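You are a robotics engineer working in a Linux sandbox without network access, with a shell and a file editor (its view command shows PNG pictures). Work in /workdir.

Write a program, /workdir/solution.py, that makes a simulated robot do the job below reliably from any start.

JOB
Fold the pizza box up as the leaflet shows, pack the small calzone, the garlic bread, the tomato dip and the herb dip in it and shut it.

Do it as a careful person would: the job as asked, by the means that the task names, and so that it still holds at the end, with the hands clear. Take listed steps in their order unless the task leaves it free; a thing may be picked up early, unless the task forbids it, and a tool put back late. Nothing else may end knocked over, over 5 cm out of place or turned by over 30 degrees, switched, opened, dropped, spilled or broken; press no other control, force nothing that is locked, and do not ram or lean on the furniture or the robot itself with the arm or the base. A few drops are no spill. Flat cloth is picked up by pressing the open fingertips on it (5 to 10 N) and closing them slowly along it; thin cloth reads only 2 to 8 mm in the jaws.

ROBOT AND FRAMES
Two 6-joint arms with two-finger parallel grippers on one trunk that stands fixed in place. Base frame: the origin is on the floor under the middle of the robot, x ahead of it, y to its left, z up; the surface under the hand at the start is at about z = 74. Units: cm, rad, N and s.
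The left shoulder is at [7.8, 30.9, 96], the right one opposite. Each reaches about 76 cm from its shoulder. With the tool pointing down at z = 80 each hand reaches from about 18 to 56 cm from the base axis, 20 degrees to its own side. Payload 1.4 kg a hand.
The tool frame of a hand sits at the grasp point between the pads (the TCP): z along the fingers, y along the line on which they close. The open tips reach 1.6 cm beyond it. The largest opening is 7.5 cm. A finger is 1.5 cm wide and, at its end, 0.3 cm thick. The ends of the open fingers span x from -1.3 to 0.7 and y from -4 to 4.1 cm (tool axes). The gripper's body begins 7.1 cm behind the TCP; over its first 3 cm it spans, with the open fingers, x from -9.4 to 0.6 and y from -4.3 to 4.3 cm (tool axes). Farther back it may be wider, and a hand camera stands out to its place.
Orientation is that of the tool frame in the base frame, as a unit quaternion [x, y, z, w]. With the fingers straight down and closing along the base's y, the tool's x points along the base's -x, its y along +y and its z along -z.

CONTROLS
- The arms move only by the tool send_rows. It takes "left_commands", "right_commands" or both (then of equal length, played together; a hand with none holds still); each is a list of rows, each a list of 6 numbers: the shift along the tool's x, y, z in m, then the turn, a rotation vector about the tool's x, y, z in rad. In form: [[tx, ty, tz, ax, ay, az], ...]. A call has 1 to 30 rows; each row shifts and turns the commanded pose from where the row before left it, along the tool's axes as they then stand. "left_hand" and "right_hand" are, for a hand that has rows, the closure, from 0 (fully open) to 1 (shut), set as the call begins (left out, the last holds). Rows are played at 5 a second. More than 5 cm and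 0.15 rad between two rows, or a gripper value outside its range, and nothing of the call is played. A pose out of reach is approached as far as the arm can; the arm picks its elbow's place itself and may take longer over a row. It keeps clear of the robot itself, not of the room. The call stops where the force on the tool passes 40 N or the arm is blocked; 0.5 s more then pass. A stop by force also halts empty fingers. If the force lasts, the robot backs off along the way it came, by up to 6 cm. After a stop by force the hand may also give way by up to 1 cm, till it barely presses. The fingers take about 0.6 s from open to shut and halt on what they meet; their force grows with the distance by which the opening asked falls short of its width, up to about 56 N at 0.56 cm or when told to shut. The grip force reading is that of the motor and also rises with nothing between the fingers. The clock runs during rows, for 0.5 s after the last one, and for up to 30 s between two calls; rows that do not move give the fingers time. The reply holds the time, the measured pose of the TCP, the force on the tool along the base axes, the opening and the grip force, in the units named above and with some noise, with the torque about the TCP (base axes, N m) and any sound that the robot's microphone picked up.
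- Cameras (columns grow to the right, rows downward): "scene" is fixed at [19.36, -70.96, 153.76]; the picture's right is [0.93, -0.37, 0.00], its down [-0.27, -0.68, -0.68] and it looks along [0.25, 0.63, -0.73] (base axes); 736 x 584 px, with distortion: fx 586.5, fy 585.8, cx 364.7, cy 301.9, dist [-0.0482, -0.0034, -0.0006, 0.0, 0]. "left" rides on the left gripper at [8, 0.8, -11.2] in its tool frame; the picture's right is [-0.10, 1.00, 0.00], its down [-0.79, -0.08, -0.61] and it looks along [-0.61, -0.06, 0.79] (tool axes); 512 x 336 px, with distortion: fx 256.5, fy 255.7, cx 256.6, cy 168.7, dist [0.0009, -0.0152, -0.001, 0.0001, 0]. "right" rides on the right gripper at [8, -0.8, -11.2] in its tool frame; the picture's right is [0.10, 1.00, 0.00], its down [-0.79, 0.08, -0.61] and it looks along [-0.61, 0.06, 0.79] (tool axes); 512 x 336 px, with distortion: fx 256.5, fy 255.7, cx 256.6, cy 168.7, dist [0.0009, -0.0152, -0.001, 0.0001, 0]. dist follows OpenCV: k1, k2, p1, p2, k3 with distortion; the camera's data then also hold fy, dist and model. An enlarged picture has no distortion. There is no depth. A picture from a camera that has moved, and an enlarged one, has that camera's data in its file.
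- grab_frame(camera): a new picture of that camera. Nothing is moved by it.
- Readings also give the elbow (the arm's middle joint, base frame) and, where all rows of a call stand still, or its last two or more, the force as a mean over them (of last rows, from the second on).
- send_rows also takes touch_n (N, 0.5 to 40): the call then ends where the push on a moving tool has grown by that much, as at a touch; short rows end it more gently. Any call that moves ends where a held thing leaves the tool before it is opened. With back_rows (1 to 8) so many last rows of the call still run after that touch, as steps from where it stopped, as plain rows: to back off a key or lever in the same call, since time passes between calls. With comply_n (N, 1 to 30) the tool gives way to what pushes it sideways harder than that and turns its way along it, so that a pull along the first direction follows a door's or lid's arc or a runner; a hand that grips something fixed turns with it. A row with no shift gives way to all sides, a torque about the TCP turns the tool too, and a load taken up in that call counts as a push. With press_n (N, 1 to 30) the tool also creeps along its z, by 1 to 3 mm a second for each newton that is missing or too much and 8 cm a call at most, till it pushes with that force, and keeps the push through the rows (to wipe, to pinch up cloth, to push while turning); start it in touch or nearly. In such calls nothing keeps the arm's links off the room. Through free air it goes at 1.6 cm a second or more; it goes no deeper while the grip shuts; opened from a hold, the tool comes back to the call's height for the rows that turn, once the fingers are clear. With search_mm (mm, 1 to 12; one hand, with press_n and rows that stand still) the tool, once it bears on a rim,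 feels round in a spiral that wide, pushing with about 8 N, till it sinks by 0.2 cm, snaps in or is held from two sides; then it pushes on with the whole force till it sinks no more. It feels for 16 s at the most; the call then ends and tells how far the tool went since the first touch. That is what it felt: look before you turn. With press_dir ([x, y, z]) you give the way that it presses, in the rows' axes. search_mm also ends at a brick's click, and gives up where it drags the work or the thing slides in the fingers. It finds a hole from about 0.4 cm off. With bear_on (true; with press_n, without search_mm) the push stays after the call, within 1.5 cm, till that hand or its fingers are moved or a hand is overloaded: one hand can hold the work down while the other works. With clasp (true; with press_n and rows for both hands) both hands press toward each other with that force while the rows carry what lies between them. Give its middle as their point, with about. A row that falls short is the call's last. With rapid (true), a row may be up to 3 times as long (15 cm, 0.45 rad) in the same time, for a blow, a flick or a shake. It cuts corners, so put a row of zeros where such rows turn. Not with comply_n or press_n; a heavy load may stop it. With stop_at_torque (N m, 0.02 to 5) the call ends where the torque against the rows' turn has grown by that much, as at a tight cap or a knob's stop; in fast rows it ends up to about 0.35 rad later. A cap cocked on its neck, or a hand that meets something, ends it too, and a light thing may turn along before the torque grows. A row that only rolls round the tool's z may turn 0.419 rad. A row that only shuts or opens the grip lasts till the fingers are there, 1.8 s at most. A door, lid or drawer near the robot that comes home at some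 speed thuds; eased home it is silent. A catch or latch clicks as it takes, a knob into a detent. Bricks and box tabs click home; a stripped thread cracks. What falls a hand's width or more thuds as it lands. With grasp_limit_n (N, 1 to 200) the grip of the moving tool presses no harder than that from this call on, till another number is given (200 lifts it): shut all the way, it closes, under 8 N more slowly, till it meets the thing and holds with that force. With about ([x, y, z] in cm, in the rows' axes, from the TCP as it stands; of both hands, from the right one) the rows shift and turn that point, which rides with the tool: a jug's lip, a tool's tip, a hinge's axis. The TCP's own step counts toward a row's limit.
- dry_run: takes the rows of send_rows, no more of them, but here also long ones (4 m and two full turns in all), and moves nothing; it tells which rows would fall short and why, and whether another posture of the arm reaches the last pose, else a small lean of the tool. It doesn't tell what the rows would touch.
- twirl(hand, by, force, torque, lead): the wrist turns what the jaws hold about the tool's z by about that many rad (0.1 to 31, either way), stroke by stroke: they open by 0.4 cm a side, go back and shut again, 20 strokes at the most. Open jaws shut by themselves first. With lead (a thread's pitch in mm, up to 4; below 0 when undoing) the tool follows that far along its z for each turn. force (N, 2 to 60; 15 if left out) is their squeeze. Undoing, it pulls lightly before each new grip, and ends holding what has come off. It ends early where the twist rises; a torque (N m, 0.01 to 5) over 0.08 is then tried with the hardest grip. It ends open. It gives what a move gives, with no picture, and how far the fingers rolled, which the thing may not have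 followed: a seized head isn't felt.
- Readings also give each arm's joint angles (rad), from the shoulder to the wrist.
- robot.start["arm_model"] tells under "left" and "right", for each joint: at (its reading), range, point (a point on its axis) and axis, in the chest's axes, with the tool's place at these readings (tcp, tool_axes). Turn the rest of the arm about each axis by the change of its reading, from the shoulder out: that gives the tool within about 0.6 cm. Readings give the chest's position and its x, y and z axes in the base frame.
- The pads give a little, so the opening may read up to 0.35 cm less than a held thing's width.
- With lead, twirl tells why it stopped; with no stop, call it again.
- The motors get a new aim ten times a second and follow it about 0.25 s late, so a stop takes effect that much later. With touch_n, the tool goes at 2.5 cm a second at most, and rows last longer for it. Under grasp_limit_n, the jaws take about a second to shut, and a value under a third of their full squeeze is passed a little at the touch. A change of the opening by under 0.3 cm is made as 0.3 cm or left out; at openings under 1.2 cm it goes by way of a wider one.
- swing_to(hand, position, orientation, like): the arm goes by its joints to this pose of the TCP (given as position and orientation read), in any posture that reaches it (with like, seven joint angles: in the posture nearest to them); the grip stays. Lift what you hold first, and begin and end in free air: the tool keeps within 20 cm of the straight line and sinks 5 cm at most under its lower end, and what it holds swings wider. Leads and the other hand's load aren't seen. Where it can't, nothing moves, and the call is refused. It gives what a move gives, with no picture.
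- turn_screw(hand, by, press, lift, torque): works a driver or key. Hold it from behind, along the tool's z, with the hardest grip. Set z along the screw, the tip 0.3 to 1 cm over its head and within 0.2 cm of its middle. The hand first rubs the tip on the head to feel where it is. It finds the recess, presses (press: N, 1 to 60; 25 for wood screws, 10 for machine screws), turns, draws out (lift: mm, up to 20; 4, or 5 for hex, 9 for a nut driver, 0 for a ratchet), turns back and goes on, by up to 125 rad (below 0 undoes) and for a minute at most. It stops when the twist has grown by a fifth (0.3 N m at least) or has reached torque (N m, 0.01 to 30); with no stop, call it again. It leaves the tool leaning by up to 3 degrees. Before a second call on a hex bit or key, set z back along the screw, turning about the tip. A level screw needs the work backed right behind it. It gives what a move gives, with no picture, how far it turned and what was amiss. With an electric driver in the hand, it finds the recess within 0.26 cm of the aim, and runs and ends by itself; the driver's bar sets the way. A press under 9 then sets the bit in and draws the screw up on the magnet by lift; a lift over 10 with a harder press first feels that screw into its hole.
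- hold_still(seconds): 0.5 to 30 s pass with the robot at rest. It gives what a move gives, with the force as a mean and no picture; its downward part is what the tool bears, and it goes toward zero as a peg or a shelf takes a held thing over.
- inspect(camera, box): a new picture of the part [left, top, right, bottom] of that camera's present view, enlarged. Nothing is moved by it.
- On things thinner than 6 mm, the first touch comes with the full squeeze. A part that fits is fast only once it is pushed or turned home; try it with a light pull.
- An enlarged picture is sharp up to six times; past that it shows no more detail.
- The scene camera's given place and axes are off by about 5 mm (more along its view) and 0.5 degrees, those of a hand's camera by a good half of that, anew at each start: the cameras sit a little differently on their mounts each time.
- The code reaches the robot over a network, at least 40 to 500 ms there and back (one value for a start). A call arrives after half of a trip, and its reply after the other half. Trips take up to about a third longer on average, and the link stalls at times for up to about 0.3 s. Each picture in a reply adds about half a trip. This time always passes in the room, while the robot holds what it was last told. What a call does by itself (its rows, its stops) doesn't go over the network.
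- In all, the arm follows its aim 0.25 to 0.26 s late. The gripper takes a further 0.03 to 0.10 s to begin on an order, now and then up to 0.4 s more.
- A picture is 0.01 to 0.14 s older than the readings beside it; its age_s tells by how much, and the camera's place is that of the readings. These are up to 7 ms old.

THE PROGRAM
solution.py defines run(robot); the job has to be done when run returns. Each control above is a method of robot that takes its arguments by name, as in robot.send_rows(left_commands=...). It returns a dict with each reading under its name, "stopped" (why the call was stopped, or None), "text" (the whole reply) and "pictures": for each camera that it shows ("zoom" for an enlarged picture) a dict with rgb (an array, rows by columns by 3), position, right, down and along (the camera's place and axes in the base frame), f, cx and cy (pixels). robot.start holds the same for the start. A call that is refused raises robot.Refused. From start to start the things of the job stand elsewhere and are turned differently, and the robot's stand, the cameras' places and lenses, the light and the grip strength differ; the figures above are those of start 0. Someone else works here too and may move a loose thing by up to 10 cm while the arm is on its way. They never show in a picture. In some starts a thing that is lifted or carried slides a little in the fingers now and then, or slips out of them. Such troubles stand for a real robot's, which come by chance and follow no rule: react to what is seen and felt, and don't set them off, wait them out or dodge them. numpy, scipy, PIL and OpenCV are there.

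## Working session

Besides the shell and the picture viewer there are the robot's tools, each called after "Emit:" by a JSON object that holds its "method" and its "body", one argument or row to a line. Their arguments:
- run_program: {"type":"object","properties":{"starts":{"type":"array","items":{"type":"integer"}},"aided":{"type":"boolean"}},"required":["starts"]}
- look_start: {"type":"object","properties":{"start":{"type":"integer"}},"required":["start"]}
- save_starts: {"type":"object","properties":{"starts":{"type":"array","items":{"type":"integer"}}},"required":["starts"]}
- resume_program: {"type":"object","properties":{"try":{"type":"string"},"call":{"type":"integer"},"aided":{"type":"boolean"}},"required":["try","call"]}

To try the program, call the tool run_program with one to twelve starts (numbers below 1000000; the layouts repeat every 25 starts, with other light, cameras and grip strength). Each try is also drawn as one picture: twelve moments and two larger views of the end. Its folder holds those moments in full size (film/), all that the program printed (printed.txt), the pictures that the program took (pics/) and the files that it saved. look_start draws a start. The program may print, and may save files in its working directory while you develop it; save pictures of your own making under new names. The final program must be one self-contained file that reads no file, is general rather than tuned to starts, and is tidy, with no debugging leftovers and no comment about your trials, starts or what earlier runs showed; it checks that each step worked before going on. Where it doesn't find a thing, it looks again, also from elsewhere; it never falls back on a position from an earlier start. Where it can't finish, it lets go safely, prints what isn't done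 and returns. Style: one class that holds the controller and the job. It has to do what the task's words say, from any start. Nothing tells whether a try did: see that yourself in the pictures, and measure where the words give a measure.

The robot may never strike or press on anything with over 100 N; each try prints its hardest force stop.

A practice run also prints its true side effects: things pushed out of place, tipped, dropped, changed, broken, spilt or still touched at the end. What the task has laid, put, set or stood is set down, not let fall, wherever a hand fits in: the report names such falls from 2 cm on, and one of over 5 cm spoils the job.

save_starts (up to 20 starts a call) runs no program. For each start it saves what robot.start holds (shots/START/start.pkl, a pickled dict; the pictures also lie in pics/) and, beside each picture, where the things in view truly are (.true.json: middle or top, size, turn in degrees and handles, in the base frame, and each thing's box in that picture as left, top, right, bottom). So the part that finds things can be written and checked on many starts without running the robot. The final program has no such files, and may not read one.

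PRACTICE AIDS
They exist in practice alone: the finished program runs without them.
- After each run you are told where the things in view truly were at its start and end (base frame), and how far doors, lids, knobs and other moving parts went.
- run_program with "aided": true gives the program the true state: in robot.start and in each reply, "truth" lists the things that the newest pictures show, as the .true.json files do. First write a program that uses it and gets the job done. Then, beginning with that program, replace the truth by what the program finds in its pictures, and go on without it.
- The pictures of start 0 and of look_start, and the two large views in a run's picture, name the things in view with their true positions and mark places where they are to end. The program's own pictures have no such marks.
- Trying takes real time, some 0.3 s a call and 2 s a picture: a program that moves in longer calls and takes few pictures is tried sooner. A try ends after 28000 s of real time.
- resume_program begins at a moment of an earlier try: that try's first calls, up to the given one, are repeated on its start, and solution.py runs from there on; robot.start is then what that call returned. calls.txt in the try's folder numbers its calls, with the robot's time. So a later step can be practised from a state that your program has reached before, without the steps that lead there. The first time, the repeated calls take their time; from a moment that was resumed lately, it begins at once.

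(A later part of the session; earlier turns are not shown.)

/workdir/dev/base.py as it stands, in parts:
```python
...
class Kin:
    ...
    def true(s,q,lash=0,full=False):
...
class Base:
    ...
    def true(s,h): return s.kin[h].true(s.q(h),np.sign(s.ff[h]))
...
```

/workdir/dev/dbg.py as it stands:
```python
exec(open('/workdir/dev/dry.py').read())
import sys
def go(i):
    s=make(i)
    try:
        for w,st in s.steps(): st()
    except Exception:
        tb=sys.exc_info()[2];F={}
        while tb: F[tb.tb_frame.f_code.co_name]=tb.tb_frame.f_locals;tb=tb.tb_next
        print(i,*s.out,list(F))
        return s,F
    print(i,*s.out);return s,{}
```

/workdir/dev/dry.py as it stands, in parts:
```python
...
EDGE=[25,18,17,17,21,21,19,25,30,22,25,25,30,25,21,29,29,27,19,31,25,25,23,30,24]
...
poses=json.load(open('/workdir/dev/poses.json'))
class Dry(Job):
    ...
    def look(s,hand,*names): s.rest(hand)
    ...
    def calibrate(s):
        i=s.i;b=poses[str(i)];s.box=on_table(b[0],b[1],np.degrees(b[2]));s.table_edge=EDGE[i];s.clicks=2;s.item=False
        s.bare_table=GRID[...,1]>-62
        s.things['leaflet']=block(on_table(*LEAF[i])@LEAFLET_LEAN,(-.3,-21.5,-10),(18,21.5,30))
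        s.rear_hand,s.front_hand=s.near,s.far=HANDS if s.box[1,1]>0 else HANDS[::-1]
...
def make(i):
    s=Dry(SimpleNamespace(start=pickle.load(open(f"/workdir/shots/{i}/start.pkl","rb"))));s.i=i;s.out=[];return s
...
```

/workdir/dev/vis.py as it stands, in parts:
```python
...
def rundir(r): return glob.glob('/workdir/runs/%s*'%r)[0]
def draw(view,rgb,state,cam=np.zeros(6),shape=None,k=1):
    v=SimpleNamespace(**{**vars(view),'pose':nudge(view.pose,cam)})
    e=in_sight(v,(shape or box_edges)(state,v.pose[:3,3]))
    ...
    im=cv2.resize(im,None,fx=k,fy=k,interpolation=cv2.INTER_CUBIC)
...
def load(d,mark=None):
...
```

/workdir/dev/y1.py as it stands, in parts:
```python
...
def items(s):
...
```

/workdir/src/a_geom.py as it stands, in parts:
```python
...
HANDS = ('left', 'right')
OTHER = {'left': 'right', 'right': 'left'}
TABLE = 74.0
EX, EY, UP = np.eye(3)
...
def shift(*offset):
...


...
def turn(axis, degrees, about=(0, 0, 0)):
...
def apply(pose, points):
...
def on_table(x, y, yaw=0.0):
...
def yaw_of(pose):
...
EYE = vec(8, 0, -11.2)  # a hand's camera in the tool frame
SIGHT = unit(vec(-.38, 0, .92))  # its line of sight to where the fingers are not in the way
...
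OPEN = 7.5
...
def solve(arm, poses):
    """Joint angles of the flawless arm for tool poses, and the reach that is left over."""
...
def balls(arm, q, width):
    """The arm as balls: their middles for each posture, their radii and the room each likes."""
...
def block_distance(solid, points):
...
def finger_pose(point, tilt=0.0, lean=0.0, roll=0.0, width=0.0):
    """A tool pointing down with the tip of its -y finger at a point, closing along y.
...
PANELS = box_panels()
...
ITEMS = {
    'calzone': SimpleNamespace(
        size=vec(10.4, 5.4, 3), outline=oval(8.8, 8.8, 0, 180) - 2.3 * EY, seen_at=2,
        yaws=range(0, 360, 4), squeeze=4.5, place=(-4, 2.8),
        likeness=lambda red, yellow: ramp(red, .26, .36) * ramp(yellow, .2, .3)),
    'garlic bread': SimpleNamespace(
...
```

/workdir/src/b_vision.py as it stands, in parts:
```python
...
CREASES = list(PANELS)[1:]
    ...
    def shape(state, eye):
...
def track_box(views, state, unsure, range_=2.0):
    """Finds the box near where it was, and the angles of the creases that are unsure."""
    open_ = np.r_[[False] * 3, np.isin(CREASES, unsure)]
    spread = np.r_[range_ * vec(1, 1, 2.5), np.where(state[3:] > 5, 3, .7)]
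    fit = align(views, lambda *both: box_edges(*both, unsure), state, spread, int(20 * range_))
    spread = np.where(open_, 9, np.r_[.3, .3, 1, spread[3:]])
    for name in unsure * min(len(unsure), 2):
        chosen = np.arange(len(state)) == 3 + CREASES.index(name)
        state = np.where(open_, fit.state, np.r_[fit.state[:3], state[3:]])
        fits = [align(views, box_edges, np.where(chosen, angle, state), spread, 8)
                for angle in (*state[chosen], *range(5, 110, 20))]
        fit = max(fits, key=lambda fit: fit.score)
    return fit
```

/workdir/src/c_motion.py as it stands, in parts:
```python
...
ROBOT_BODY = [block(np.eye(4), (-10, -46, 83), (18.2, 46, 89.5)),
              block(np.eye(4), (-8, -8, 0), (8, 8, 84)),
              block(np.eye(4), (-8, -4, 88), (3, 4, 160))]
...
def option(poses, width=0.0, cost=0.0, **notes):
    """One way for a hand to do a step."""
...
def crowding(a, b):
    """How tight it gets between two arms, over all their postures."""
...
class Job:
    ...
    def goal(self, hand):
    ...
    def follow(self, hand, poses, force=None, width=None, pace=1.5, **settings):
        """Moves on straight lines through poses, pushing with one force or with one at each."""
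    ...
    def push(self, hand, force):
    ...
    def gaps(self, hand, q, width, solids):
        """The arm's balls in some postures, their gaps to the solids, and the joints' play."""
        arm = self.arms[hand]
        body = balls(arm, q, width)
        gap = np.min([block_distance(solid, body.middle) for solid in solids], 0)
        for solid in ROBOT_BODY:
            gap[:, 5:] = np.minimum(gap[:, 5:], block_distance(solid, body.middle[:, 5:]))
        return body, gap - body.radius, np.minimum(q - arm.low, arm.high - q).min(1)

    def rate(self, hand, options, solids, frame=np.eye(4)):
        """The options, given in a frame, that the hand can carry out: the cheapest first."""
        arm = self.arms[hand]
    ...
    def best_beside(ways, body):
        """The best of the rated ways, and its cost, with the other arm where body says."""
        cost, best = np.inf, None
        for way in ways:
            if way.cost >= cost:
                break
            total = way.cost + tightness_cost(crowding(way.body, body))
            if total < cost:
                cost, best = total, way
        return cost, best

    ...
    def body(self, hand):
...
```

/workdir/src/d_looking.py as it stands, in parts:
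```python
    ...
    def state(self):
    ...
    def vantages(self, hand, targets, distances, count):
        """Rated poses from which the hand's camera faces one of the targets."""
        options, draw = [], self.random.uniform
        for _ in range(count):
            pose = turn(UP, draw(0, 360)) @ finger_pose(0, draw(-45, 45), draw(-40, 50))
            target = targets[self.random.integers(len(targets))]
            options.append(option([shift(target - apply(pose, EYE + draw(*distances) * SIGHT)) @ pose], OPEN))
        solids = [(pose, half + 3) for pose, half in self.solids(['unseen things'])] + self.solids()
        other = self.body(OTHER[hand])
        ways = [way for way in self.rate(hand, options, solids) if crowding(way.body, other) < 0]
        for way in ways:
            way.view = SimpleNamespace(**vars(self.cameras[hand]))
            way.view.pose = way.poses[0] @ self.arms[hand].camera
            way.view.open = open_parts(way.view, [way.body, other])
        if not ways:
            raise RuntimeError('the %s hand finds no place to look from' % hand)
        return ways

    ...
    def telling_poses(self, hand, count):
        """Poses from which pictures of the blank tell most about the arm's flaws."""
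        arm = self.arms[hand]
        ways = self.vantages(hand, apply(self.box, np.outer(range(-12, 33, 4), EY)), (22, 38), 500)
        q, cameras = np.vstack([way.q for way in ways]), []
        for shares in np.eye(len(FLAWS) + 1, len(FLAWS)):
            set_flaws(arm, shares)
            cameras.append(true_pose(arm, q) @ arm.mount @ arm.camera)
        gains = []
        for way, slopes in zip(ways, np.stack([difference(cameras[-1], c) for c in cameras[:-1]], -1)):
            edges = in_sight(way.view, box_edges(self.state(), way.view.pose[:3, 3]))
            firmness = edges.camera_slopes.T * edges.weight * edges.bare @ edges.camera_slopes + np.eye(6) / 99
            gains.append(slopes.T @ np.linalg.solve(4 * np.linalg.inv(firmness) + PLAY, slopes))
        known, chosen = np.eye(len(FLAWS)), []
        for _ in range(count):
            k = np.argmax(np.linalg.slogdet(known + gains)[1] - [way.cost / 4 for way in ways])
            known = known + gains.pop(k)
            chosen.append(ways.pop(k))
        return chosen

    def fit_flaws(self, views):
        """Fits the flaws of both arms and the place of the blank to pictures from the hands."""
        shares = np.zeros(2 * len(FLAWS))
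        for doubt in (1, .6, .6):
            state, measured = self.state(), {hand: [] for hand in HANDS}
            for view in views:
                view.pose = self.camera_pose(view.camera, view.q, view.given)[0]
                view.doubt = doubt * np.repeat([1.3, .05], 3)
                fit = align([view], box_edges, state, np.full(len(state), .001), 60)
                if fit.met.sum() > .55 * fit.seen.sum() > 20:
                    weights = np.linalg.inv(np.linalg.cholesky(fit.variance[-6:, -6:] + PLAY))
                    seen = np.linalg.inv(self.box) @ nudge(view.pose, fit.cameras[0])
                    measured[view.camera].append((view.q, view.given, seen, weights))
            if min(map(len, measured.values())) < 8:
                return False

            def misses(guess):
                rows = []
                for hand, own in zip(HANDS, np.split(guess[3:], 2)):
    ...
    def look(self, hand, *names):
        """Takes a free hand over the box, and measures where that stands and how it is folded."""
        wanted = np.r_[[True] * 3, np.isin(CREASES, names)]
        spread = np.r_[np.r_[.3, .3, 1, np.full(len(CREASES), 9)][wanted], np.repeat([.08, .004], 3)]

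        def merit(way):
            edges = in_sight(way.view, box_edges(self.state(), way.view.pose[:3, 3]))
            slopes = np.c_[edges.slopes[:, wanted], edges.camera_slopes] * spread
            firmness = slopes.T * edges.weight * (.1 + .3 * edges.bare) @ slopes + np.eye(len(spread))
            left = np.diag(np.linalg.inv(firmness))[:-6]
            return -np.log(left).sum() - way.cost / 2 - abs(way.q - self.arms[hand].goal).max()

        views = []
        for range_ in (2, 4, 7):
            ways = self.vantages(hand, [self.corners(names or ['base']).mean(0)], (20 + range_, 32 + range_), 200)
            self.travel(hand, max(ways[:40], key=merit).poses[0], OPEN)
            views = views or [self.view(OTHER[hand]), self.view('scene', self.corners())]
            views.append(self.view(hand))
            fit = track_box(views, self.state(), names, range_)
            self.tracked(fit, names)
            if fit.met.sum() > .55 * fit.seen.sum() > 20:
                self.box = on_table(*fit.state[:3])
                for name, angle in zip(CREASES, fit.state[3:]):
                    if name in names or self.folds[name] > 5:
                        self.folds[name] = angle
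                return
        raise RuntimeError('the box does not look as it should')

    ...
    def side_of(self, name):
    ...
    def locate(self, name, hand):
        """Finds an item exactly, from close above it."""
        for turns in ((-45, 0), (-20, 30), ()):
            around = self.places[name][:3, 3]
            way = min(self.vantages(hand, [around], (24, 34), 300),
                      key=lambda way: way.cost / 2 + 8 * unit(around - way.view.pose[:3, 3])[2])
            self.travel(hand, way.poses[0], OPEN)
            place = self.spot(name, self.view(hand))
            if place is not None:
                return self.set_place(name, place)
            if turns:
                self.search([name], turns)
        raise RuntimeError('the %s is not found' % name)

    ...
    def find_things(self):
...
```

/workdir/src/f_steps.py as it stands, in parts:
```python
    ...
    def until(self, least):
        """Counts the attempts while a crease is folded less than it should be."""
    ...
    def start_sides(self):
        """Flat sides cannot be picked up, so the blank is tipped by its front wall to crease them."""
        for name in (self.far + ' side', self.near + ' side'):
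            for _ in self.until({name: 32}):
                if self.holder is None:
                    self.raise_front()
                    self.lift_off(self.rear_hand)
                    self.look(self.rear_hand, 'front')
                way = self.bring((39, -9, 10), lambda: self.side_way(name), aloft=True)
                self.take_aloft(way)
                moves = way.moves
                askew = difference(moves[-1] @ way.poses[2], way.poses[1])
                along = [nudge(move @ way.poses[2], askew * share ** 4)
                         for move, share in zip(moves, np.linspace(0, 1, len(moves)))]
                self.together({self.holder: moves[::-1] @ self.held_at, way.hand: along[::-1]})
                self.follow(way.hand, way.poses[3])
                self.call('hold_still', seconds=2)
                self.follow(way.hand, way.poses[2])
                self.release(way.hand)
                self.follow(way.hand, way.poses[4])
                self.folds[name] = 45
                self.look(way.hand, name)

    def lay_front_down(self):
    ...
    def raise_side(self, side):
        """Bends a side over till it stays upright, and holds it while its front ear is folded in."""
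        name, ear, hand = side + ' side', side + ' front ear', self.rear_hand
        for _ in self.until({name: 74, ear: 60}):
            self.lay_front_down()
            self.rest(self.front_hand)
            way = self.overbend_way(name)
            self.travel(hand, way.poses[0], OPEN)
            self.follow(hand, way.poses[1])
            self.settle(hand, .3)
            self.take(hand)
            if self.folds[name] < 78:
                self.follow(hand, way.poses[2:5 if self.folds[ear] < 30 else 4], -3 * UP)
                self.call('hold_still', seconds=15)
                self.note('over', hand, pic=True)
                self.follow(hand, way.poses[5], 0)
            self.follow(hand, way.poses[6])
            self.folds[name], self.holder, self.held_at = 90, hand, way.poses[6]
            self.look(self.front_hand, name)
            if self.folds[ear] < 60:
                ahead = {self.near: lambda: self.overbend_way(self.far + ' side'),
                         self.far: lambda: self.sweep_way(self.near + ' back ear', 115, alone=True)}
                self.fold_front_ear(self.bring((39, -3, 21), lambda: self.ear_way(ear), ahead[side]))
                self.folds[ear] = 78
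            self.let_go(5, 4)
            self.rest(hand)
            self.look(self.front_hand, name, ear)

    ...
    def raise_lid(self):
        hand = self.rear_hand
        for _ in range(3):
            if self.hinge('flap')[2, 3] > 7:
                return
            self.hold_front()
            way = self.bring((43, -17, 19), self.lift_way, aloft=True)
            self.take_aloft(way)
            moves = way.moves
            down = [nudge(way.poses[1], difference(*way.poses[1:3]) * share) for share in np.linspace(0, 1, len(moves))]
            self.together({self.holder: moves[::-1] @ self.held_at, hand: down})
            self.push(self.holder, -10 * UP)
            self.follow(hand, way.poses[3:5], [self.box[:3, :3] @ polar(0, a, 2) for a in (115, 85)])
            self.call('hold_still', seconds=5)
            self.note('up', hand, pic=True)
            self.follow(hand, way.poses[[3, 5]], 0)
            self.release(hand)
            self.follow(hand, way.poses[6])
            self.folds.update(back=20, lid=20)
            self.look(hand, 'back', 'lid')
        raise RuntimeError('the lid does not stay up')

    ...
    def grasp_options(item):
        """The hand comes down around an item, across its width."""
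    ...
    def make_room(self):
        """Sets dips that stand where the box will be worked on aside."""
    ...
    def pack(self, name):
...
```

```bash
cd /workdir; cat > dev/l.sh <<'E'
#!/bin/bash
# l.sh RUN [lines]: log tails without the routine lines
cd /workdir; for d in runs/$1*; do echo "## $d"; grep -v '^flaws\|^scene\|^spot\|^  edge\|^carry' $d/log.txt | tail -${2:-8} | cut -c1-${3:-200}; done
E
chmod +x dev/l.sh; cat runs/065_start0/log.txt | cut -c1-200; dev/l.sh '065_start[1-9]' 5
```

```text
flaws [47.09 -13.56 -0.18] 4.7 [2 2 1 2 2 2 1 2 3 3 1 1 1 2 1 2 2 1 1 1 1 1 3 1]
flaws [47.07 -13.52 -0.13] 4.7 [2 2 1 2 2 1 2 2 3 1 1 1 1 2 1 2 2 1 1 1 1 1 3 1]
flaws [47.07 -13.52 -0.13] 4.7 [2 2 1 2 2 1 2 2 3 1 1 1 1 2 1 2 2 1 1 1 1 1 3 1]
scene 117.82427344533352 131.95914974487658 [0.86 0.35 -0.14 -0.03 -0.07 1.28]
== calibrate: call 81, 123 s, real 103
spot calzone 0.89 [52.56 34.84 144. ] 1.0
spot garlic bread 0.79 [42.36 42.96 144. ] 1.0
spot tomato dip 0.72 [33.86 -41.34 0. ] 0.0
spot herb dip 0.63 [56.52 -42.08 0. ] 0.0
== find_things: call 101, 160 s, real 128
spot herb dip 0.64 [56.36 -42.08 0. ] 0.0
spot herb dip 0.52 [56.52 -42.24 0. ] 0.0
 picked 7.9 N r [9.4 -28.6 1. ] e [0.2 -0.1 -0. ] F [1 0 0] w4.56
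carry herb dip 0.0 1.3 [4.56 4.55 4.54 4.53 4.52]
 set r [3.9 -36.9 0.9] e [-0.1 0.1 0. ] F [-3 1 2] w4.56
spot herb dip 0.63 [51.16 -50.5 0. ] 0.0
spot tomato dip 0.70 [34.02 -41.5 0. ] 0.0
spot tomato dip 0.61 [32.1 -36.06 0. ] 0.0
spot tomato dip 0.72 [32.26 -36.22 0. ] 0.0
spot tomato dip 0.70 [32.26 -36.22 0. ] 0.0
 picked 7.8 N r [-15.4 -23. 1.1] e [-0.2 0. -0. ] F [2 0 0] w4.56
carry tomato dip 0.0 1.3 [4.7 4.7 4.69 4.69 4.69]
 set r [-6.6 -37.3 1.1] e [-0. -0.1 0.1] F [2 0 3] w4.56
spot tomato dip 0.66 [40.84 -50.34 0. ] 0.0
== make_room: call 219, 292 s, real 233
 edge r [1.3 -18.2 0.8] e [-0.2 -0.3 -0.1] F [1 -5 4] w4.99
 edge r [1.5 -18.3 0.8] e [0. -0.3 -0.1] F [2 -6 4] w4.99
 upright 253 r [1.4 -9.3 3.3] e [-0.1 -0.1 -0.1] F [0 -2 1] w4.99 fr=66 to=6 in=5
look 266 0.77 [47.1 -13.4 0. ] fr=77(79)
place [39. -9. 10.] cost 2.5 7
 around 300 l [6.7 5.1 16. ] e [-0.2 0.1 -0.3] F [1 -1 0] w7.49
look 320 0.65 [39.5 -8.6 10.2] rs=43(42) rfe=-0(-8)
place [42. -9. 2.] cost 3.8 23
 around 346 l [-10.6 5. 7.3] e [-0. 0. -0.3] F [0 0 1] w7.49 rfe=-9
look 366 0.64 [41.3 -9.1 1.1] ls=42(43) lfe=-0(-9) rfe=-0(-9)
== start_sides: call 366, 456 s, real 535
place [39. -9. 10.] cost 1.4 7
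look 381 0.65 [38.9 -9.2 9.7]
look 394 0.67 [38.8 -6.8 10.2] fr=44(42) lfe=-0(-10) rfe=0(-10)
look 409 0.66 [38.6 -7.3 10.2] fr=13(13)
 over 423 l [-7.6 -0.5 1.5] e [0.4 -0.5 0.2] F [-2 0 5] w0.20 ls=143 lfe=-19 lbe=-16
!! DRY right hand would fall short: row 6, 7 (row 6: the arm would meet the robot's body; short by 0.9 cm and 0.017 rad; no clear posture reaches the last pose from here; it does with the tool turned 
FAIL 428 ['raise_sides:1756', 'raise_side:1720', 'look:1219', 'travel:2177', 'travel:1028', 'send:2174', 'send:778', 'break_off:799'] RuntimeError: a move is out of reach
 end ls=90 lfe=-14 lbe=-5
## runs/065_start1
 over 306 l [-7.4 -0.5 1.4] e [0.6 -0.5 0.2] F [-1 0 5] w0.22 ls=143 lfe=-20 lbe=-17
look 315 0.70 [38.8 -8.1 9.4] ls=90(90) lfe=0(-15)
place [39. -3. 21.] cost 1.9 7
FAIL 327 ['raise_sides:1756', 'raise_side:1724', 'bring:1592', 'look:1218', 'vantages:1089'] RuntimeError: the right hand finds no place to look from
 end
## runs/065_start19
look 256 0.53 [43.6 -8.9 4.9] ls=42(43) lfe=-0(-14) rfe=-0(-11)
look 259 0.53 [43.6 -9. 4.8] ls=43(43) lfe=-0(-14) rfe=-0(-11)
look 262 0.53 [43.6 -9. 4.8] ls=43(43) lfe=-0(-14) rfe=-0(-11)
FAIL 262 ['start_sides:1679', 'look:1230'] RuntimeError: the box does not look as it should
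 end
## runs/065_start22
look 365 0.54 [42.1 7.3 169.8] fr=45(43) lfe=-0(-7) rfe=-0(-9)
look 368 0.55 [42.1 7.3 169.8] fr=45(43) lfe=-0(-7) rfe=-0(-9)
look 371 0.55 [42.1 7.3 169.8] fr=44(43) lfe=-0(-7) rfe=-0(-9)
FAIL 371 ['raise_sides:1756', 'raise_side:1706', 'lay_front_down:1688', 'look:1230'] RuntimeError: the box does not look as it should
 end
## runs/065_start5
look 356 0.47 [43.8 -9. 0.7] ERR [0.6 0.4 1.6] ls=38(44) lfe=-0(-10) rfe=-0(-11)
look 359 0.47 [43.8 -9. 0.7] ERR [0.6 0.3 1.5] ls=39(44) lfe=-0(-10) rfe=-0(-11)
look 362 0.50 [43.2 -9.1 -0.5] ls=44(44) lfe=-0(-10) rs=48(41) rfe=0(-11)
FAIL 362 ['start_sides:1679', 'look:1230'] RuntimeError: the box does not look as it should
 end
## runs/065_start7
!! DRY left hand would fall short: row 21 (row 21: the arm would meet the robot's body; short by 1.0 cm and 0.052 rad; no clear posture reaches the last pose from here; it does with the tool turned by
FAIL 36 ['calibrate:2185', 'calibrate:1189', 'travel:2177', 'travel:1028', 'send:2174', 'send:778', 'break_off:799'] RuntimeError: a move is out of reach
 end
```

```bash
cd /workdir && export OMP_NUM_THREADS=1 OPENBLAS_NUM_THREADS=1 && cat dev/mont.py && cat > dev/lk.py <<'E'
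# lk.py run call : draw the views of the look that ended at that call
exec(open('/workdir/dev/vis.py').read())
def looks(V):
    out=[];cur=[]
    for k,v in enumerate(V):
        if hasattr(v,'look'):
            if k and hasattr(V[k-1],'look'): cur=cur+[v]
            else: cur=V[k-2:k+1]
            out.append(cur)
    return out
if __name__=='__main__' and len(sys.argv)>2:
    ims=[]
    for r,c in zip(sys.argv[1::2],sys.argv[2::2]):
        J,V=load(rundir(r))
        L=[l for l in looks(V) if l[-1].call==int(c)][0]
        ims+=[cv2.resize(im,(int(im.shape[1]*440/im.shape[0]),440)) for im in [draw(v,v.rgb,L[-1].look[2],k=2 if v.camera!='scene' else 1) for v in L[:2]+L[-1:]]]
    rows=[np.hstack(ims[k:k+3]) for k in range(0,len(ims),3)];w=max(r.shape[1] for r in rows)
    cv2.imwrite('/tmp/m.png',np.vstack([np.pad(r,((0,0),(0,w-r.shape[1]),(0,0))) for r in rows])[...,::-1])
E
python3 dev/lk.py 065_start5 356 065_start22 365 && echo ok
```

```text
import sys, numpy as np
from PIL import Image, ImageDraw
def mont(files, out, cols, w=None, labels=None):
    ims=[Image.open(f).convert('RGB') if isinstance(f,str) else Image.fromarray(f) for f in files]
    if w: ims=[i.resize((w,int(i.height*w/i.width)),Image.LANCZOS) for i in ims]
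    W=max(i.width for i in ims);H=max(i.height for i in ims)
    rows=(len(ims)+cols-1)//cols
    M=Image.new('RGB',(W*cols,H*rows))
    for k,i in enumerate(ims):
        if labels: ImageDraw.Draw(i).text((3,3),str(labels[k]),fill=(255,255,0))
        M.paste(i,((k%cols)*W,(k//cols)*H))
    M.save(out)
if __name__=='__main__':
    out=sys.argv[1];cols=int(sys.argv[2]);w=int(sys.argv[3]);f=sys.argv[4:]
    mont(f,out,cols,w or None,['/'.join(x.split('/')[-3:]) for x in f])
ok
```

View /tmp/m.png

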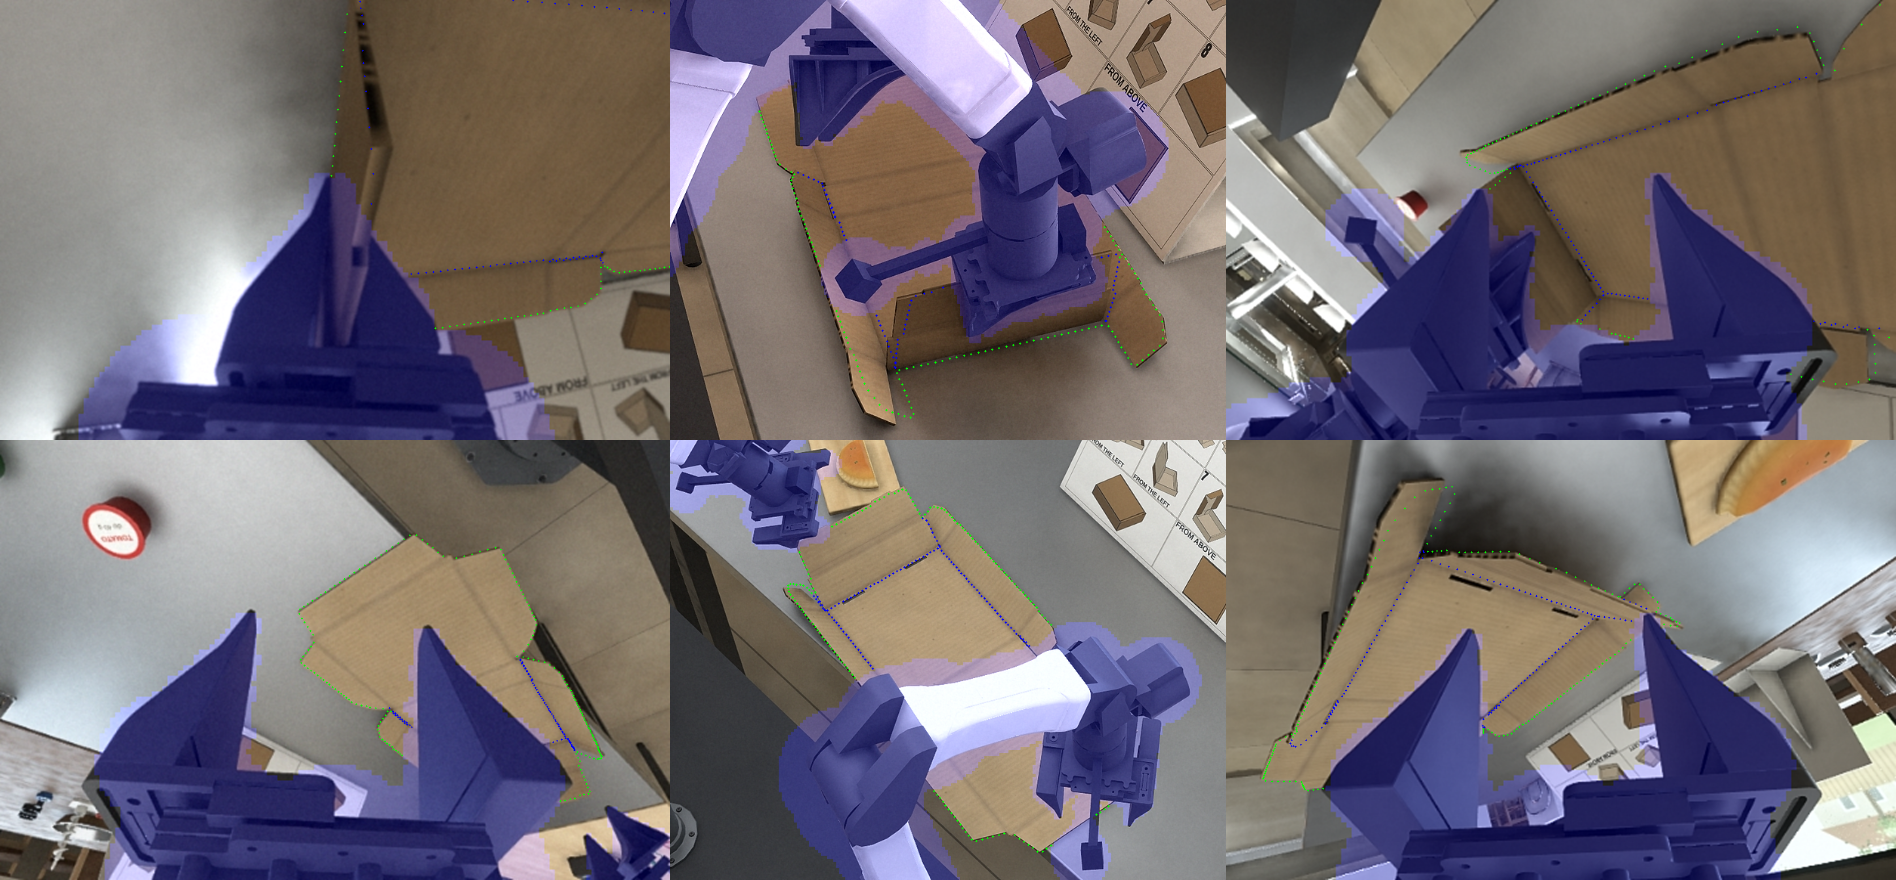

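```bash
cd /workdir && tail -3 runs/065_start7/calls.txt | cut -c1-400; grep DRY runs/065_start[07]/log.txt | cut -c200-400; ls runs/065_start7; grep -rh "DRY\|robot's body" runs/0[2-6]*/log.txt | cut -c1-150 | head
```

```text
35 50.4 s grab_frame
36 50.8 s dry_run
37 51.0 s grab_frame
oes with the tool turned by [-0.14, 0.209, 0.07] rad about the base axes)
s with the tool turned by [-0.035, 0.227, -0.122] rad about the base axes)
calls.txt
film
film.png
log.txt
marks.pkl
pics
pics.pkl
printed.txt
sent.pkl
solution.py
views.pkl
!! 116 left hand out of reach, approached as far as the arm can row 3 (row 3: the arm would meet the robot's body; short by 0.4 cm and 0.0 rad)
!! DRY right hand would fall short: row 6, 7 (row 6: the arm would meet the robot's body; short by 0.9 cm and 0.017 rad; no clear posture reaches the 
!! DRY left hand would fall short: row 21 (row 21: the arm would meet the robot's body; short by 1.0 cm and 0.052 rad; no clear posture reaches the la
```

```bash
cd /workdir && export OMP_NUM_THREADS=1 OPENBLAS_NUM_THREADS=1 && cat > /tmp/t.py <<'E'
exec(open('/workdir/dev/vis.py').read())
d=rundir('065_start7');P=pickle.load(open(d+'/pics.pkl','rb'))
class R(Job):
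    P=staticmethod(lambda *a:None);calls=0
    def call(s,c,**a):
        s.calls+=1
        nxt=[p for p in P if p[0]>=s.calls][0]
        if c=='send_rows':
            for h in HANDS:
                if h+'_commands' in a: s.reading={**s.reading,**{k:v for k,v in nxt[2].items() if k.startswith(h)}}
        if s.calls==36: raise KeyError
        return dict(text='',stopped=None,pictures=nxt[1])
    def send(s,aims,**k): s.last=aims;Job.send(s,aims,**k)
s=R(SimpleNamespace(start=pickle.load(open('/workdir/shots/7/start.pkl','rb'))))
try: s.calibrate()
except KeyError: pass
q=s.last['left'];a=s.arms['left'];print(len(q))
b=balls(a,q,7.5)
for k in range(len(q)):
    g=np.array([block_distance(so,b.middle[k,5:])-b.radius[5:] for so in ROBOT_BODY]);i,j=np.unravel_index(g.argmin(),g.shape)
    D=cdist(b.middle[k,22:],b.middle[k,:19])-b.radius[22:,None]-b.radius[:19];m,n=np.unravel_index(D.argmin(),D.shape)
    print(k,q[k],'%.1f'%g.min(),i,j+5,'self %.1f'%D.min(),m+22,n)
E
python3 /tmp/t.py
```

```text
14
0 [ 1.09  0.3   2.27 -0.11  2.06 -0.28] 1.5 0 41 self 0.6 36 16
1 [ 0.99  0.25  2.27 -0.02  1.99 -0.2 ] 2.3 0 41 self 0.6 36 16
2 [ 0.88  0.19  2.26  0.07  1.91 -0.12] 2.6 0 41 self 0.6 36 16
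3 [ 0.77  0.13  2.26  0.17  1.83 -0.04] 2.8 0 41 self 0.6 36 16
4 [0.67 0.07 2.26 0.26 1.76 0.04] 3.2 0 41 self 0.6 36 16
5 [0.56 0.01 2.25 0.36 1.68 0.12] 3.8 0 41 self 0.6 36 16
6 [ 0.45 -0.04  2.25  0.45  1.61  0.2 ] 4.8 0 41 self 0.6 36 16
7 [ 0.35 -0.1   2.25  0.54  1.53  0.28] 6.2 0 41 self 0.6 36 16
8 [ 0.26 -0.21  2.35  0.61  1.42  0.26] 6.1 0 41 self 0.6 36 16
9 [ 0.17 -0.32  2.42  0.69  1.32  0.27] 7.1 0 41 self 0.6 36 16
10 [ 0.08 -0.42  2.48  0.76  1.21  0.28] 4.6 0 51 self 0.6 36 16
11 [-0.01 -0.53  2.55  0.84  1.11  0.29] 1.9 0 48 self 0.4 41 1
12 [-0.01 -0.53  2.55  0.81  1.15  0.29] 2.5 0 48 self 0.4 41 0
13 [-0.01 -0.53  2.55  0.81  1.15  0.29] 2.5 0 48 self 0.4 41 0
```

```bash
cd /workdir && export OMP_NUM_THREADS=1 OPENBLAS_NUM_THREADS=1 && python3 - <<'E'
p='src/c_motion.py';s=open(p).read()
s=s.replace("""block_distance(solid, body.middle[:, 5:]))
""","""block_distance(solid, body.middle[:, 5:]))
        for middle, radius in zip(body.middle.swapaxes(0, 1)[:5], body.radius + (1.5, *[0] * (len(body.radius) - 1))):
            pass
""") if 0 else s
s=s.replace("""        for solid in ROBOT_BODY:
            gap[:, 5:] = np.minimum(gap[:, 5:], block_distance(solid, body.middle[:, 5:]))
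""","""        for solid in ROBOT_BODY:
            gap[:, 5:] = np.minimum(gap[:, 5:], block_distance(solid, body.middle[:, 5:]))
        wrist = len(arm.balls)
        to_upper_arm = np.linalg.norm(body.middle[:, wrist:, None] - body.middle[:, None, :6:2], axis=3).min(2)
        gap[:, wrist:] = np.minimum(gap[:, wrist:], to_upper_arm - 6)
""")
open(p,'w').write(s)
p='src/d_looking.py';s=open(p).read()
a=s.index("        options, draw = [], self.random.uniform");b=s.index("        for way in ways:\n            way.view")
s=s[:a]+'''        def draw():
            pose = turn(UP, self.random.uniform(0, 360)) @ finger_pose(0, *self.random.uniform((-45, -40), (45, 50)))
            sighted = apply(pose, EYE + self.random.uniform(*distances) * SIGHT)
            return option([shift(targets[self.random.integers(len(targets))] - sighted) @ pose], OPEN)

        solids = [(pose, half + 2) for pose, half in self.solids(['unseen things'])] + self.solids()
        other, ways = self.body(OTHER[hand]), []
        for _ in range(12):
            if len(ways) < count:
                ways += [way for way in self.rate(hand, [draw() for _ in range(150)], solids)
                         if way.cost < .3 and crowding(way.body, other) < 0]
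'''+s[b:]
s=s.replace("(22, 38), 500)","(22, 38), 70)").replace("32 + range_), 200)","32 + range_), 25)").replace("(24, 34), 300)","(24, 34), 30)").replace("ways[:40], key=merit","ways, key=merit")
s=s.replace("if name in names or self.folds[name] > 5:","if name in names or self.folds[name]:")
s=s.replace("""            if fit.met.sum() > .55 * fit.seen.sum() > 20:
                self.box = on""","""            if fit.met.sum() > .5 * fit.seen.sum() > 20:
                self.box = on""")
open(p,'w').write(s)
p='src/b_vision.py';s=open(p).read()
s=s.replace("np.where(state[3:] > 5, 3, .7)","np.where(state[3:], 3, .7)")
open(p,'w').write(s)
p='src/f_steps.py';s=open(p).read()
s=s.replace("""        for name in (self.far + ' side', self.near + ' side'):
            for _ in self.until({name: 32}):""","""        for side in (self.far, self.near):
            name = side + ' side'
            for _ in self.until({name: 32}):""")
s=s.replace("""                self.folds[name] = 45
                self.look(way.hand, name)
""","""                self.push(self.holder, -10 * UP)
                self.push(self.holder, 0)
                self.folds.update({name: 43, side + ' front ear': -10})
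                self.look(way.hand, name)
""")
s=s.replace("""                self.follow(hand, way.poses[5], 0)
            self.follow(hand, way.poses[6])
""","""                self.follow(hand, way.poses[5], 0)
                self.folds[side + ' back ear'] -= 5
            self.follow(hand, way.poses[6])
""")
open(p,'w').write(s)
E
cat > /tmp/t.py <<'E'
exec(open('/workdir/dev/dbg.py').read())
for i in range(25):
    s=make(i);s.calibrate();s.find_things();o=[]
    for n in ITEMS:
        h=s.side_of(n);v=s.places[n][:2,3]-s.arms[h].point[0,:2];r=np.linalg.norm(v)
        if r>50:
            rel=(yaw_of(s.places[n])-np.degrees(np.arctan2(v[1],v[0]))+90)%180-90
            W=s.rate(h,s.grasp_options(ITEMS[n]),s.solids([n,*PANELS]),s.places[n])
            o.append('%s r%.0f rel%.0f n%d %s'%(n[:3],r,rel,len(W),'lean%.0f c%.1f'%(np.degrees(np.arccos(-W[0].poses[0,2,2])),W[0].cost) if W else ''))
    if o: print(i,' | '.join(o))
E
python3 /tmp/t.py
```

```text
0 her r52 rel-40 n137 lean15 c0.4
2 cal r56 rel-1 n125 lean25 c1.0
4 gar r58 rel18 n67 lean30 c1.8
6 cal r51 rel-43 n196 lean15 c0.4
7 cal r50 rel-55 n249 lean15 c0.4 | her r51 rel-51 n153 lean15 c0.4
8 cal r58 rel-62 n54 lean31 c3.9 | gar r54 rel-74 n304 lean14 c1.9 | tom r67 rel-83 n2 lean45 c5.4
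9 cal r60 rel66 n14 lean27 c5.5 | gar r57 rel79 n122 lean14 c3.4 | tom r53 rel36 n86 lean20 c0.6
10 cal r57 rel-53 n78 lean27 c2.8 | gar r50 rel-65 n414 lean15 c0.5
11 gar r54 rel-2 n131 lean20 c0.7 | tom r53 rel33 n96 lean20 c0.6
12 gar r50 rel14 n181 lean15 c0.4 | her r70 rel18 n0 
13 tom r55 rel63 n70 lean25 c1.0
14 gar r55 rel55 n103 lean30 c1.8 | tom r54 rel5 n78 lean20 c0.8
15 cal r64 rel-43 n8 lean41 c7.2 | gar r55 rel-52 n204 lean30 c1.7 | tom r64 rel-53 n4 lean45 c4.1 | her r52 rel-9 n129 lean20 c0.6
16 cal r64 rel-51 n4 lean41 c7.9 | gar r57 rel-61 n159 lean27 c2.8 | her r59 rel89 n21 lean35 c2.0
17 tom r57 rel-67 n34 lean30 c1.4
18 her r51 rel76 n143 lean10 c0.3
19 cal r52 rel77 n292 lean15 c1.4 | gar r51 rel-88 n425 lean0 c1.3
21 cal r70 rel-1 n0  | gar r57 rel-1 n174 lean25 c1.4
22 gar r58 rel43 n56 lean31 c3.1 | her r58 rel-89 n37 lean30 c1.4
23 gar r54 rel-11 n133 lean20 c0.7
24 cal r65 rel2 n12 lean41 c7.2 | gar r52 rel3 n235 lean15 c0.6
```

```bash
cd /workdir && export OMP_NUM_THREADS=1 OPENBLAS_NUM_THREADS=1 && cat > /tmp/t.py <<'E'
exec(open('/workdir/dev/dbg.py').read())
for i,n in ((12,'herb dip'),(21,'calzone'),(8,'tomato dip')):
    s=make(i);s.calibrate();s.find_things();h=s.side_of(n);a=s.arms[h]
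    p=s.places[n][:3,3];v=p[:2]-a.point[0,:2];az=np.degrees(np.arctan2(v[1],v[0]));print(i,p,np.linalg.norm(v),a.point[0],a.point[1],{k:v[:2,3] for k,v in s.places.items()})
    for L in (40,45,50,55,60):
        o=[]
        for roll in (0,20,40):
            pose=shift(p+2.2*UP)@turn(UP,az)@finger_pose(0,0,-L,roll)@shift(0,0,.5)
            q,sp=solve(a,pose);b=balls(a,q,7.5);z=b.middle[0,:,2]-b.radius-TABLE
            o.append('sp %.1f J3 %.2f cam %.1f min %.1f'%(sp[0],q[0,2],z[41],z[:42].min()))
        print(L,*o,sep=' | ')
E
python3 /tmp/t.py; python3 -c "
import json
for i in (12,21):
  for c in ('scene','left','right'):
    for t in json.load(open(f'/workdir/shots/{i}/pics/000_{c}.true.json'))['things']:
        if 'pizza' not in t['name'] and c=='scene': print(i,t['name'],t.get('centre'),t.get('yaw'),t.get('size'))
"
```

```text
12 [ 75.4 -34.4  74. ] 69.54995470882783 [  5.99 -29.99  91.9 ] [  7.49 -31.31  95.99] {'calzone': array([42.3, 38.5]), 'garlic bread': array([53.8, 45. ]), 'tomato dip': array([ 43.4, -47.7]), 'herb dip': array([ 75.4, -34.4]), 'board': array([48.05, 41.75])}
40 | sp -3.2 J3 0.24 cam 3.9 min 3.9 | sp -3.0 J3 0.24 cam 4.3 min 4.3 | sp -2.4 J3 0.24 cam 5.3 min 5.3
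45 | sp -1.3 J3 0.24 cam 2.7 min 2.7 | sp -1.1 J3 0.24 cam 3.1 min 3.1 | sp -0.6 J3 0.24 cam 4.2 min 4.2
50 | sp 0.5 J3 0.52 cam 1.4 min 1.4 | sp 0.6 J3 0.56 cam 1.8 min 1.8 | sp 1.1 J3 0.65 cam 3.0 min 3.0
55 | sp 2.1 J3 0.81 cam 0.1 min 0.1 | sp 2.2 J3 0.83 cam 0.5 min 0.5 | sp 2.6 J3 0.88 cam 1.7 min 1.7
60 | sp 3.5 J3 0.98 cam -1.2 min -1.2 | sp 3.6 J3 0.99 cam -0.8 min -0.8 | sp 3.9 J3 1.02 cam 0.5 min 0.5
21 [74.6 44.2 75. ] 70.06405711918201 [ 5.99 30.   91.9 ] [ 7.95 29.61 95.99] {'calzone': array([74.6, 44.2]), 'garlic bread': array([61.6, 41.8]), 'tomato dip': array([ 32.3, -22.7]), 'herb dip': array([ 45.4, -30.6]), 'board': array([68.1, 43. ])}
40 | sp -3.7 J3 0.24 cam 4.9 min 4.9 | sp -3.6 J3 0.24 cam 5.2 min 5.2 | sp -3.0 J3 0.24 cam 6.2 min 6.2
45 | sp -1.8 J3 0.24 cam 3.7 min 3.7 | sp -1.6 J3 0.24 cam 4.1 min 4.1 | sp -1.1 J3 0.24 cam 5.2 min 5.2
50 | sp -0.0 J3 0.24 cam 2.4 min 2.4 | sp 0.1 J3 0.38 cam 2.8 min 2.8 | sp 0.6 J3 0.54 cam 4.0 min 4.0
55 | sp 1.6 J3 0.74 cam 1.1 min 1.1 | sp 1.7 J3 0.76 cam 1.5 min 1.5 | sp 2.1 J3 0.82 cam 2.7 min 2.7
60 | sp 3.1 J3 0.93 cam -0.2 min -0.2 | sp 3.2 J3 0.94 cam 0.2 min 0.2 | sp 3.5 J3 0.98 cam 1.5 min 1.5
8 [ 72.5 -24.2  74. ] 66.75071834819458 [  6.   -29.98  91.92] [  7.87 -30.68  96.01] {'calzone': array([58.6, 55.3]), 'garlic bread': array([48.1, 63.1]), 'tomato dip': array([ 72.5, -24.2]), 'herb dip': array([ 49. , -26.7]), 'board': array([53.35, 59.2 ])}
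40 | sp -0.4 J3 0.24 cam 4.1 min 4.1 | sp -0.2 J3 0.24 cam 4.4 min 4.4 | sp 0.3 J3 0.47 cam 5.4 min 5.4
45 | sp 1.5 J3 0.73 cam 2.8 min 2.8 | sp 1.7 J3 0.75 cam 3.1 min 3.1 | sp 2.2 J3 0.82 cam 4.2 min 4.2
50 | sp 3.3 J3 0.96 cam 1.4 min 1.4 | sp 3.4 J3 0.97 cam 1.8 min 1.8 | sp 3.9 J3 1.02 cam 3.0 min 3.0
55 | sp 4.9 J3 1.12 cam 0.1 min 0.1 | sp 5.0 J3 1.13 cam 0.5 min 0.5 | sp 5.4 J3 1.16 cam 1.7 min 1.7
60 | sp 6.3 J3 1.24 cam -1.2 min -1.2 | sp 6.4 J3 1.25 cam -0.8 min -0.8 | sp 6.7 J3 1.27 cam 0.5 min 0.5
12 small calzone [42.3, 38.5, 76.5] 30.0 [10.4, 5.4, 3.0]
12 garlic bread [53.8, 45.0, 76.2] 31.0 [10.4, 4.5, 2.4]
12 tomato dip [43.4, -47.7, 75.5] 139.0 [4.8, 4.7, 2.9]
12 herb dip [75.4, -34.4, 75.5] -166.0 [4.8, 4.7, 2.9]
21 small calzone [74.6, 44.2, 76.5] -169.0 [10.4, 5.4, 3.0]
21 garlic bread [61.6, 41.8, 76.2] -169.0 [10.4, 4.5, 2.4]
21 tomato dip [32.3, -22.7, 75.5] -67.0 [4.8, 4.7, 2.9]
21 herb dip [45.4, -30.6, 75.5] 39.0 [4.8, 4.7, 2.9]
```

```bash
cd /workdir && export OMP_NUM_THREADS=1 OPENBLAS_NUM_THREADS=1 && cat >> dev/dbg.py <<'E'
def ready(i):
    "a dry job with the box folded and ready to be packed"
    s=make(i);s.calibrate();s.find_things();s.make_room()
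    x=43 if EDGE[i]>29 else 40
    s.box=on_table(x,-12,13) if s.front_hand=='right' else on_table(x,12,167)
    s.folds.update({n:90 for n in CREASES});s.folds.update(back=7,lid=21,flap=58);s.out=[]
    return s
def frames():
    tb=sys.exc_info()[2];F={}
    while tb: F[tb.tb_frame.f_code.co_name]=tb.tb_frame.f_locals;tb=tb.tb_next
    return F
E
cat > /tmp/t.py <<'E'
exec(open('/workdir/dev/dbg.py').read())
for i in (8,10,15,3):
    s=ready(i)
    try:
        for n in ITEMS: s.pack(n)
    except RuntimeError:
        F=frames();L=F['move_item'];a=s.arms[L['hand']];print(i,L['name'],list(F)[-2],s.goal(L['hand'])[:3,2],a.goal)
        for o in L['options'][::3]:
            q,sp=solve(a,o.poses[1]);print('  ',o.poses[1][:3,2],q[0],sp)
E
python3 /tmp/t.py
```

```text
8 calzone move_item [ 0.49 -0.17 -0.85] [-0.51  1.16  0.89  0.7   1.17 -1.1 ]
   [ 0.28 -0.82 -0.49] [ 0.8   0.81  2.07 -0.75  1.19 -0.43] [20.14]
   [ 0.28 -0.66 -0.7 ] [ 0.85  0.76  1.89 -0.28  1.34 -0.47] [16.49]
   [ 0.26 -0.45 -0.85] [ 0.9   0.83  1.6   0.17  1.49 -0.47] [11.48]
   [ 0.22 -0.21 -0.95] [ 0.94  1.    1.2   0.64  1.62 -0.43] [5.77]
   [ 0.17  0.04 -0.98] [ 0.97  1.48  0.24  1.36  1.73 -0.38] [-0.18]
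   [-0.28  0.72 -0.63] [0.93 1.58 0.24 2.18 1.78 2.74] [-14.2]
   [-0.27  0.53 -0.81] [0.9  1.53 0.24 1.99 1.69 2.68] [-9.49]
   [-0.24  0.3  -0.93] [0.86 1.49 0.24 1.8  1.59 2.63] [-4.27]
   [-0.19  0.05 -0.98] [0.82 1.26 0.68 1.37 1.46 2.6 ] [1.24]
10 calzone move_item [ 0.42 -0.16 -0.89] [-0.23  1.1   1.    0.65  1.32 -0.94]
   [ 0.28 -0.78 -0.56] [ 0.87  0.74  2.12 -0.66  1.28 -0.42] [21.19]
   [ 0.27 -0.6  -0.75] [ 0.92  0.72  1.91 -0.19  1.43 -0.43] [16.88]
   [ 0.25 -0.38 -0.89] [ 0.97  0.81  1.6   0.26  1.56 -0.41] [11.43]
   [ 0.21 -0.13 -0.97] [ 1.    1.01  1.17  0.74  1.67 -0.37] [5.46]
   [ 0.15  0.12 -0.98] [ 1.03  1.49  0.24  1.44  1.76 -0.31] [-0.58]
   [-0.28  0.66 -0.7 ] [0.96 1.57 0.24 2.13 1.72 2.75] [-10.91]
   [-0.26  0.45 -0.85] [0.93 1.51 0.24 1.93 1.64 2.7 ] [-5.92]
   [-0.22  0.21 -0.95] [0.89 1.48 0.24 1.73 1.53 2.66] [-0.47]
   [-0.17 -0.04 -0.98] [0.85 1.03 1.15 1.05 1.42 2.64] [5.21]
15 calzone move_item [ 0.64 -0.14 -0.75] [-0.38  1.28  0.73  0.51  1.19 -0.74]
   [ 0.27 -0.9  -0.34] [ 0.82  0.87  2.23 -1.15  1.14 -0.35] [23.49]
   [ 0.28 -0.78 -0.56] [ 0.87  0.74  2.12 -0.66  1.28 -0.42] [21.18]
   [ 0.27 -0.6  -0.75] [ 0.92  0.72  1.9  -0.19  1.43 -0.43] [16.86]
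   [ 0.25 -0.38 -0.89] [ 0.97  0.81  1.6   0.27  1.56 -0.41] [11.41]
   [ 0.21 -0.13 -0.97] [ 1.    1.01  1.17  0.74  1.67 -0.37] [5.44]
   [-0.28  0.82 -0.49] [0.99 1.63 0.24 2.31 1.79 2.81] [-15.28]
   [-0.28  0.66 -0.7 ] [0.96 1.57 0.24 2.13 1.72 2.75] [-10.94]
   [-0.26  0.45 -0.85] [0.93 1.51 0.24 1.93 1.64 2.7 ] [-5.95]
   [-0.22  0.21 -0.95] [0.89 1.48 0.24 1.73 1.53 2.66] [-0.5]
3 garlic bread carrying_way [ 0.  0. -1.] [-0.85  0.64  1.86  0.65  1.57  1.45]
   [-0.11  0.49 -0.87] [0.85 1.51 0.24 1.86 1.81 2.7 ] [-7.74]
   [-0.06  0.25 -0.97] [0.81 1.48 0.24 1.65 1.7  2.62] [-2.29]
   [ 0.  0. -1.] [0.76 1.13 0.95 1.06 1.57 2.56] [3.2]
   [ 0.06 -0.25 -0.97] [0.71 0.94 1.4  0.59 1.42 2.52] [8.37]
   [ 0.11 -0.49 -0.87] [0.66 0.88 1.68 0.16 1.25 2.53] [12.84]
   [ 0.08 -0.33 -0.94] [ 0.78  1.09  1.02  0.73  1.39 -0.54] [3.9]
   [ 0.02 -0.08 -1.  ] [ 0.82  1.48  0.24  1.35  1.53 -0.52] [-1.6]
   [-0.04  0.17 -0.98] [ 0.86  1.51  0.24  1.55  1.65 -0.48] [-7.02]
   [-0.1   0.41 -0.91] [ 0.89  1.56  0.24  1.74  1.76 -0.42] [-12.12]
```

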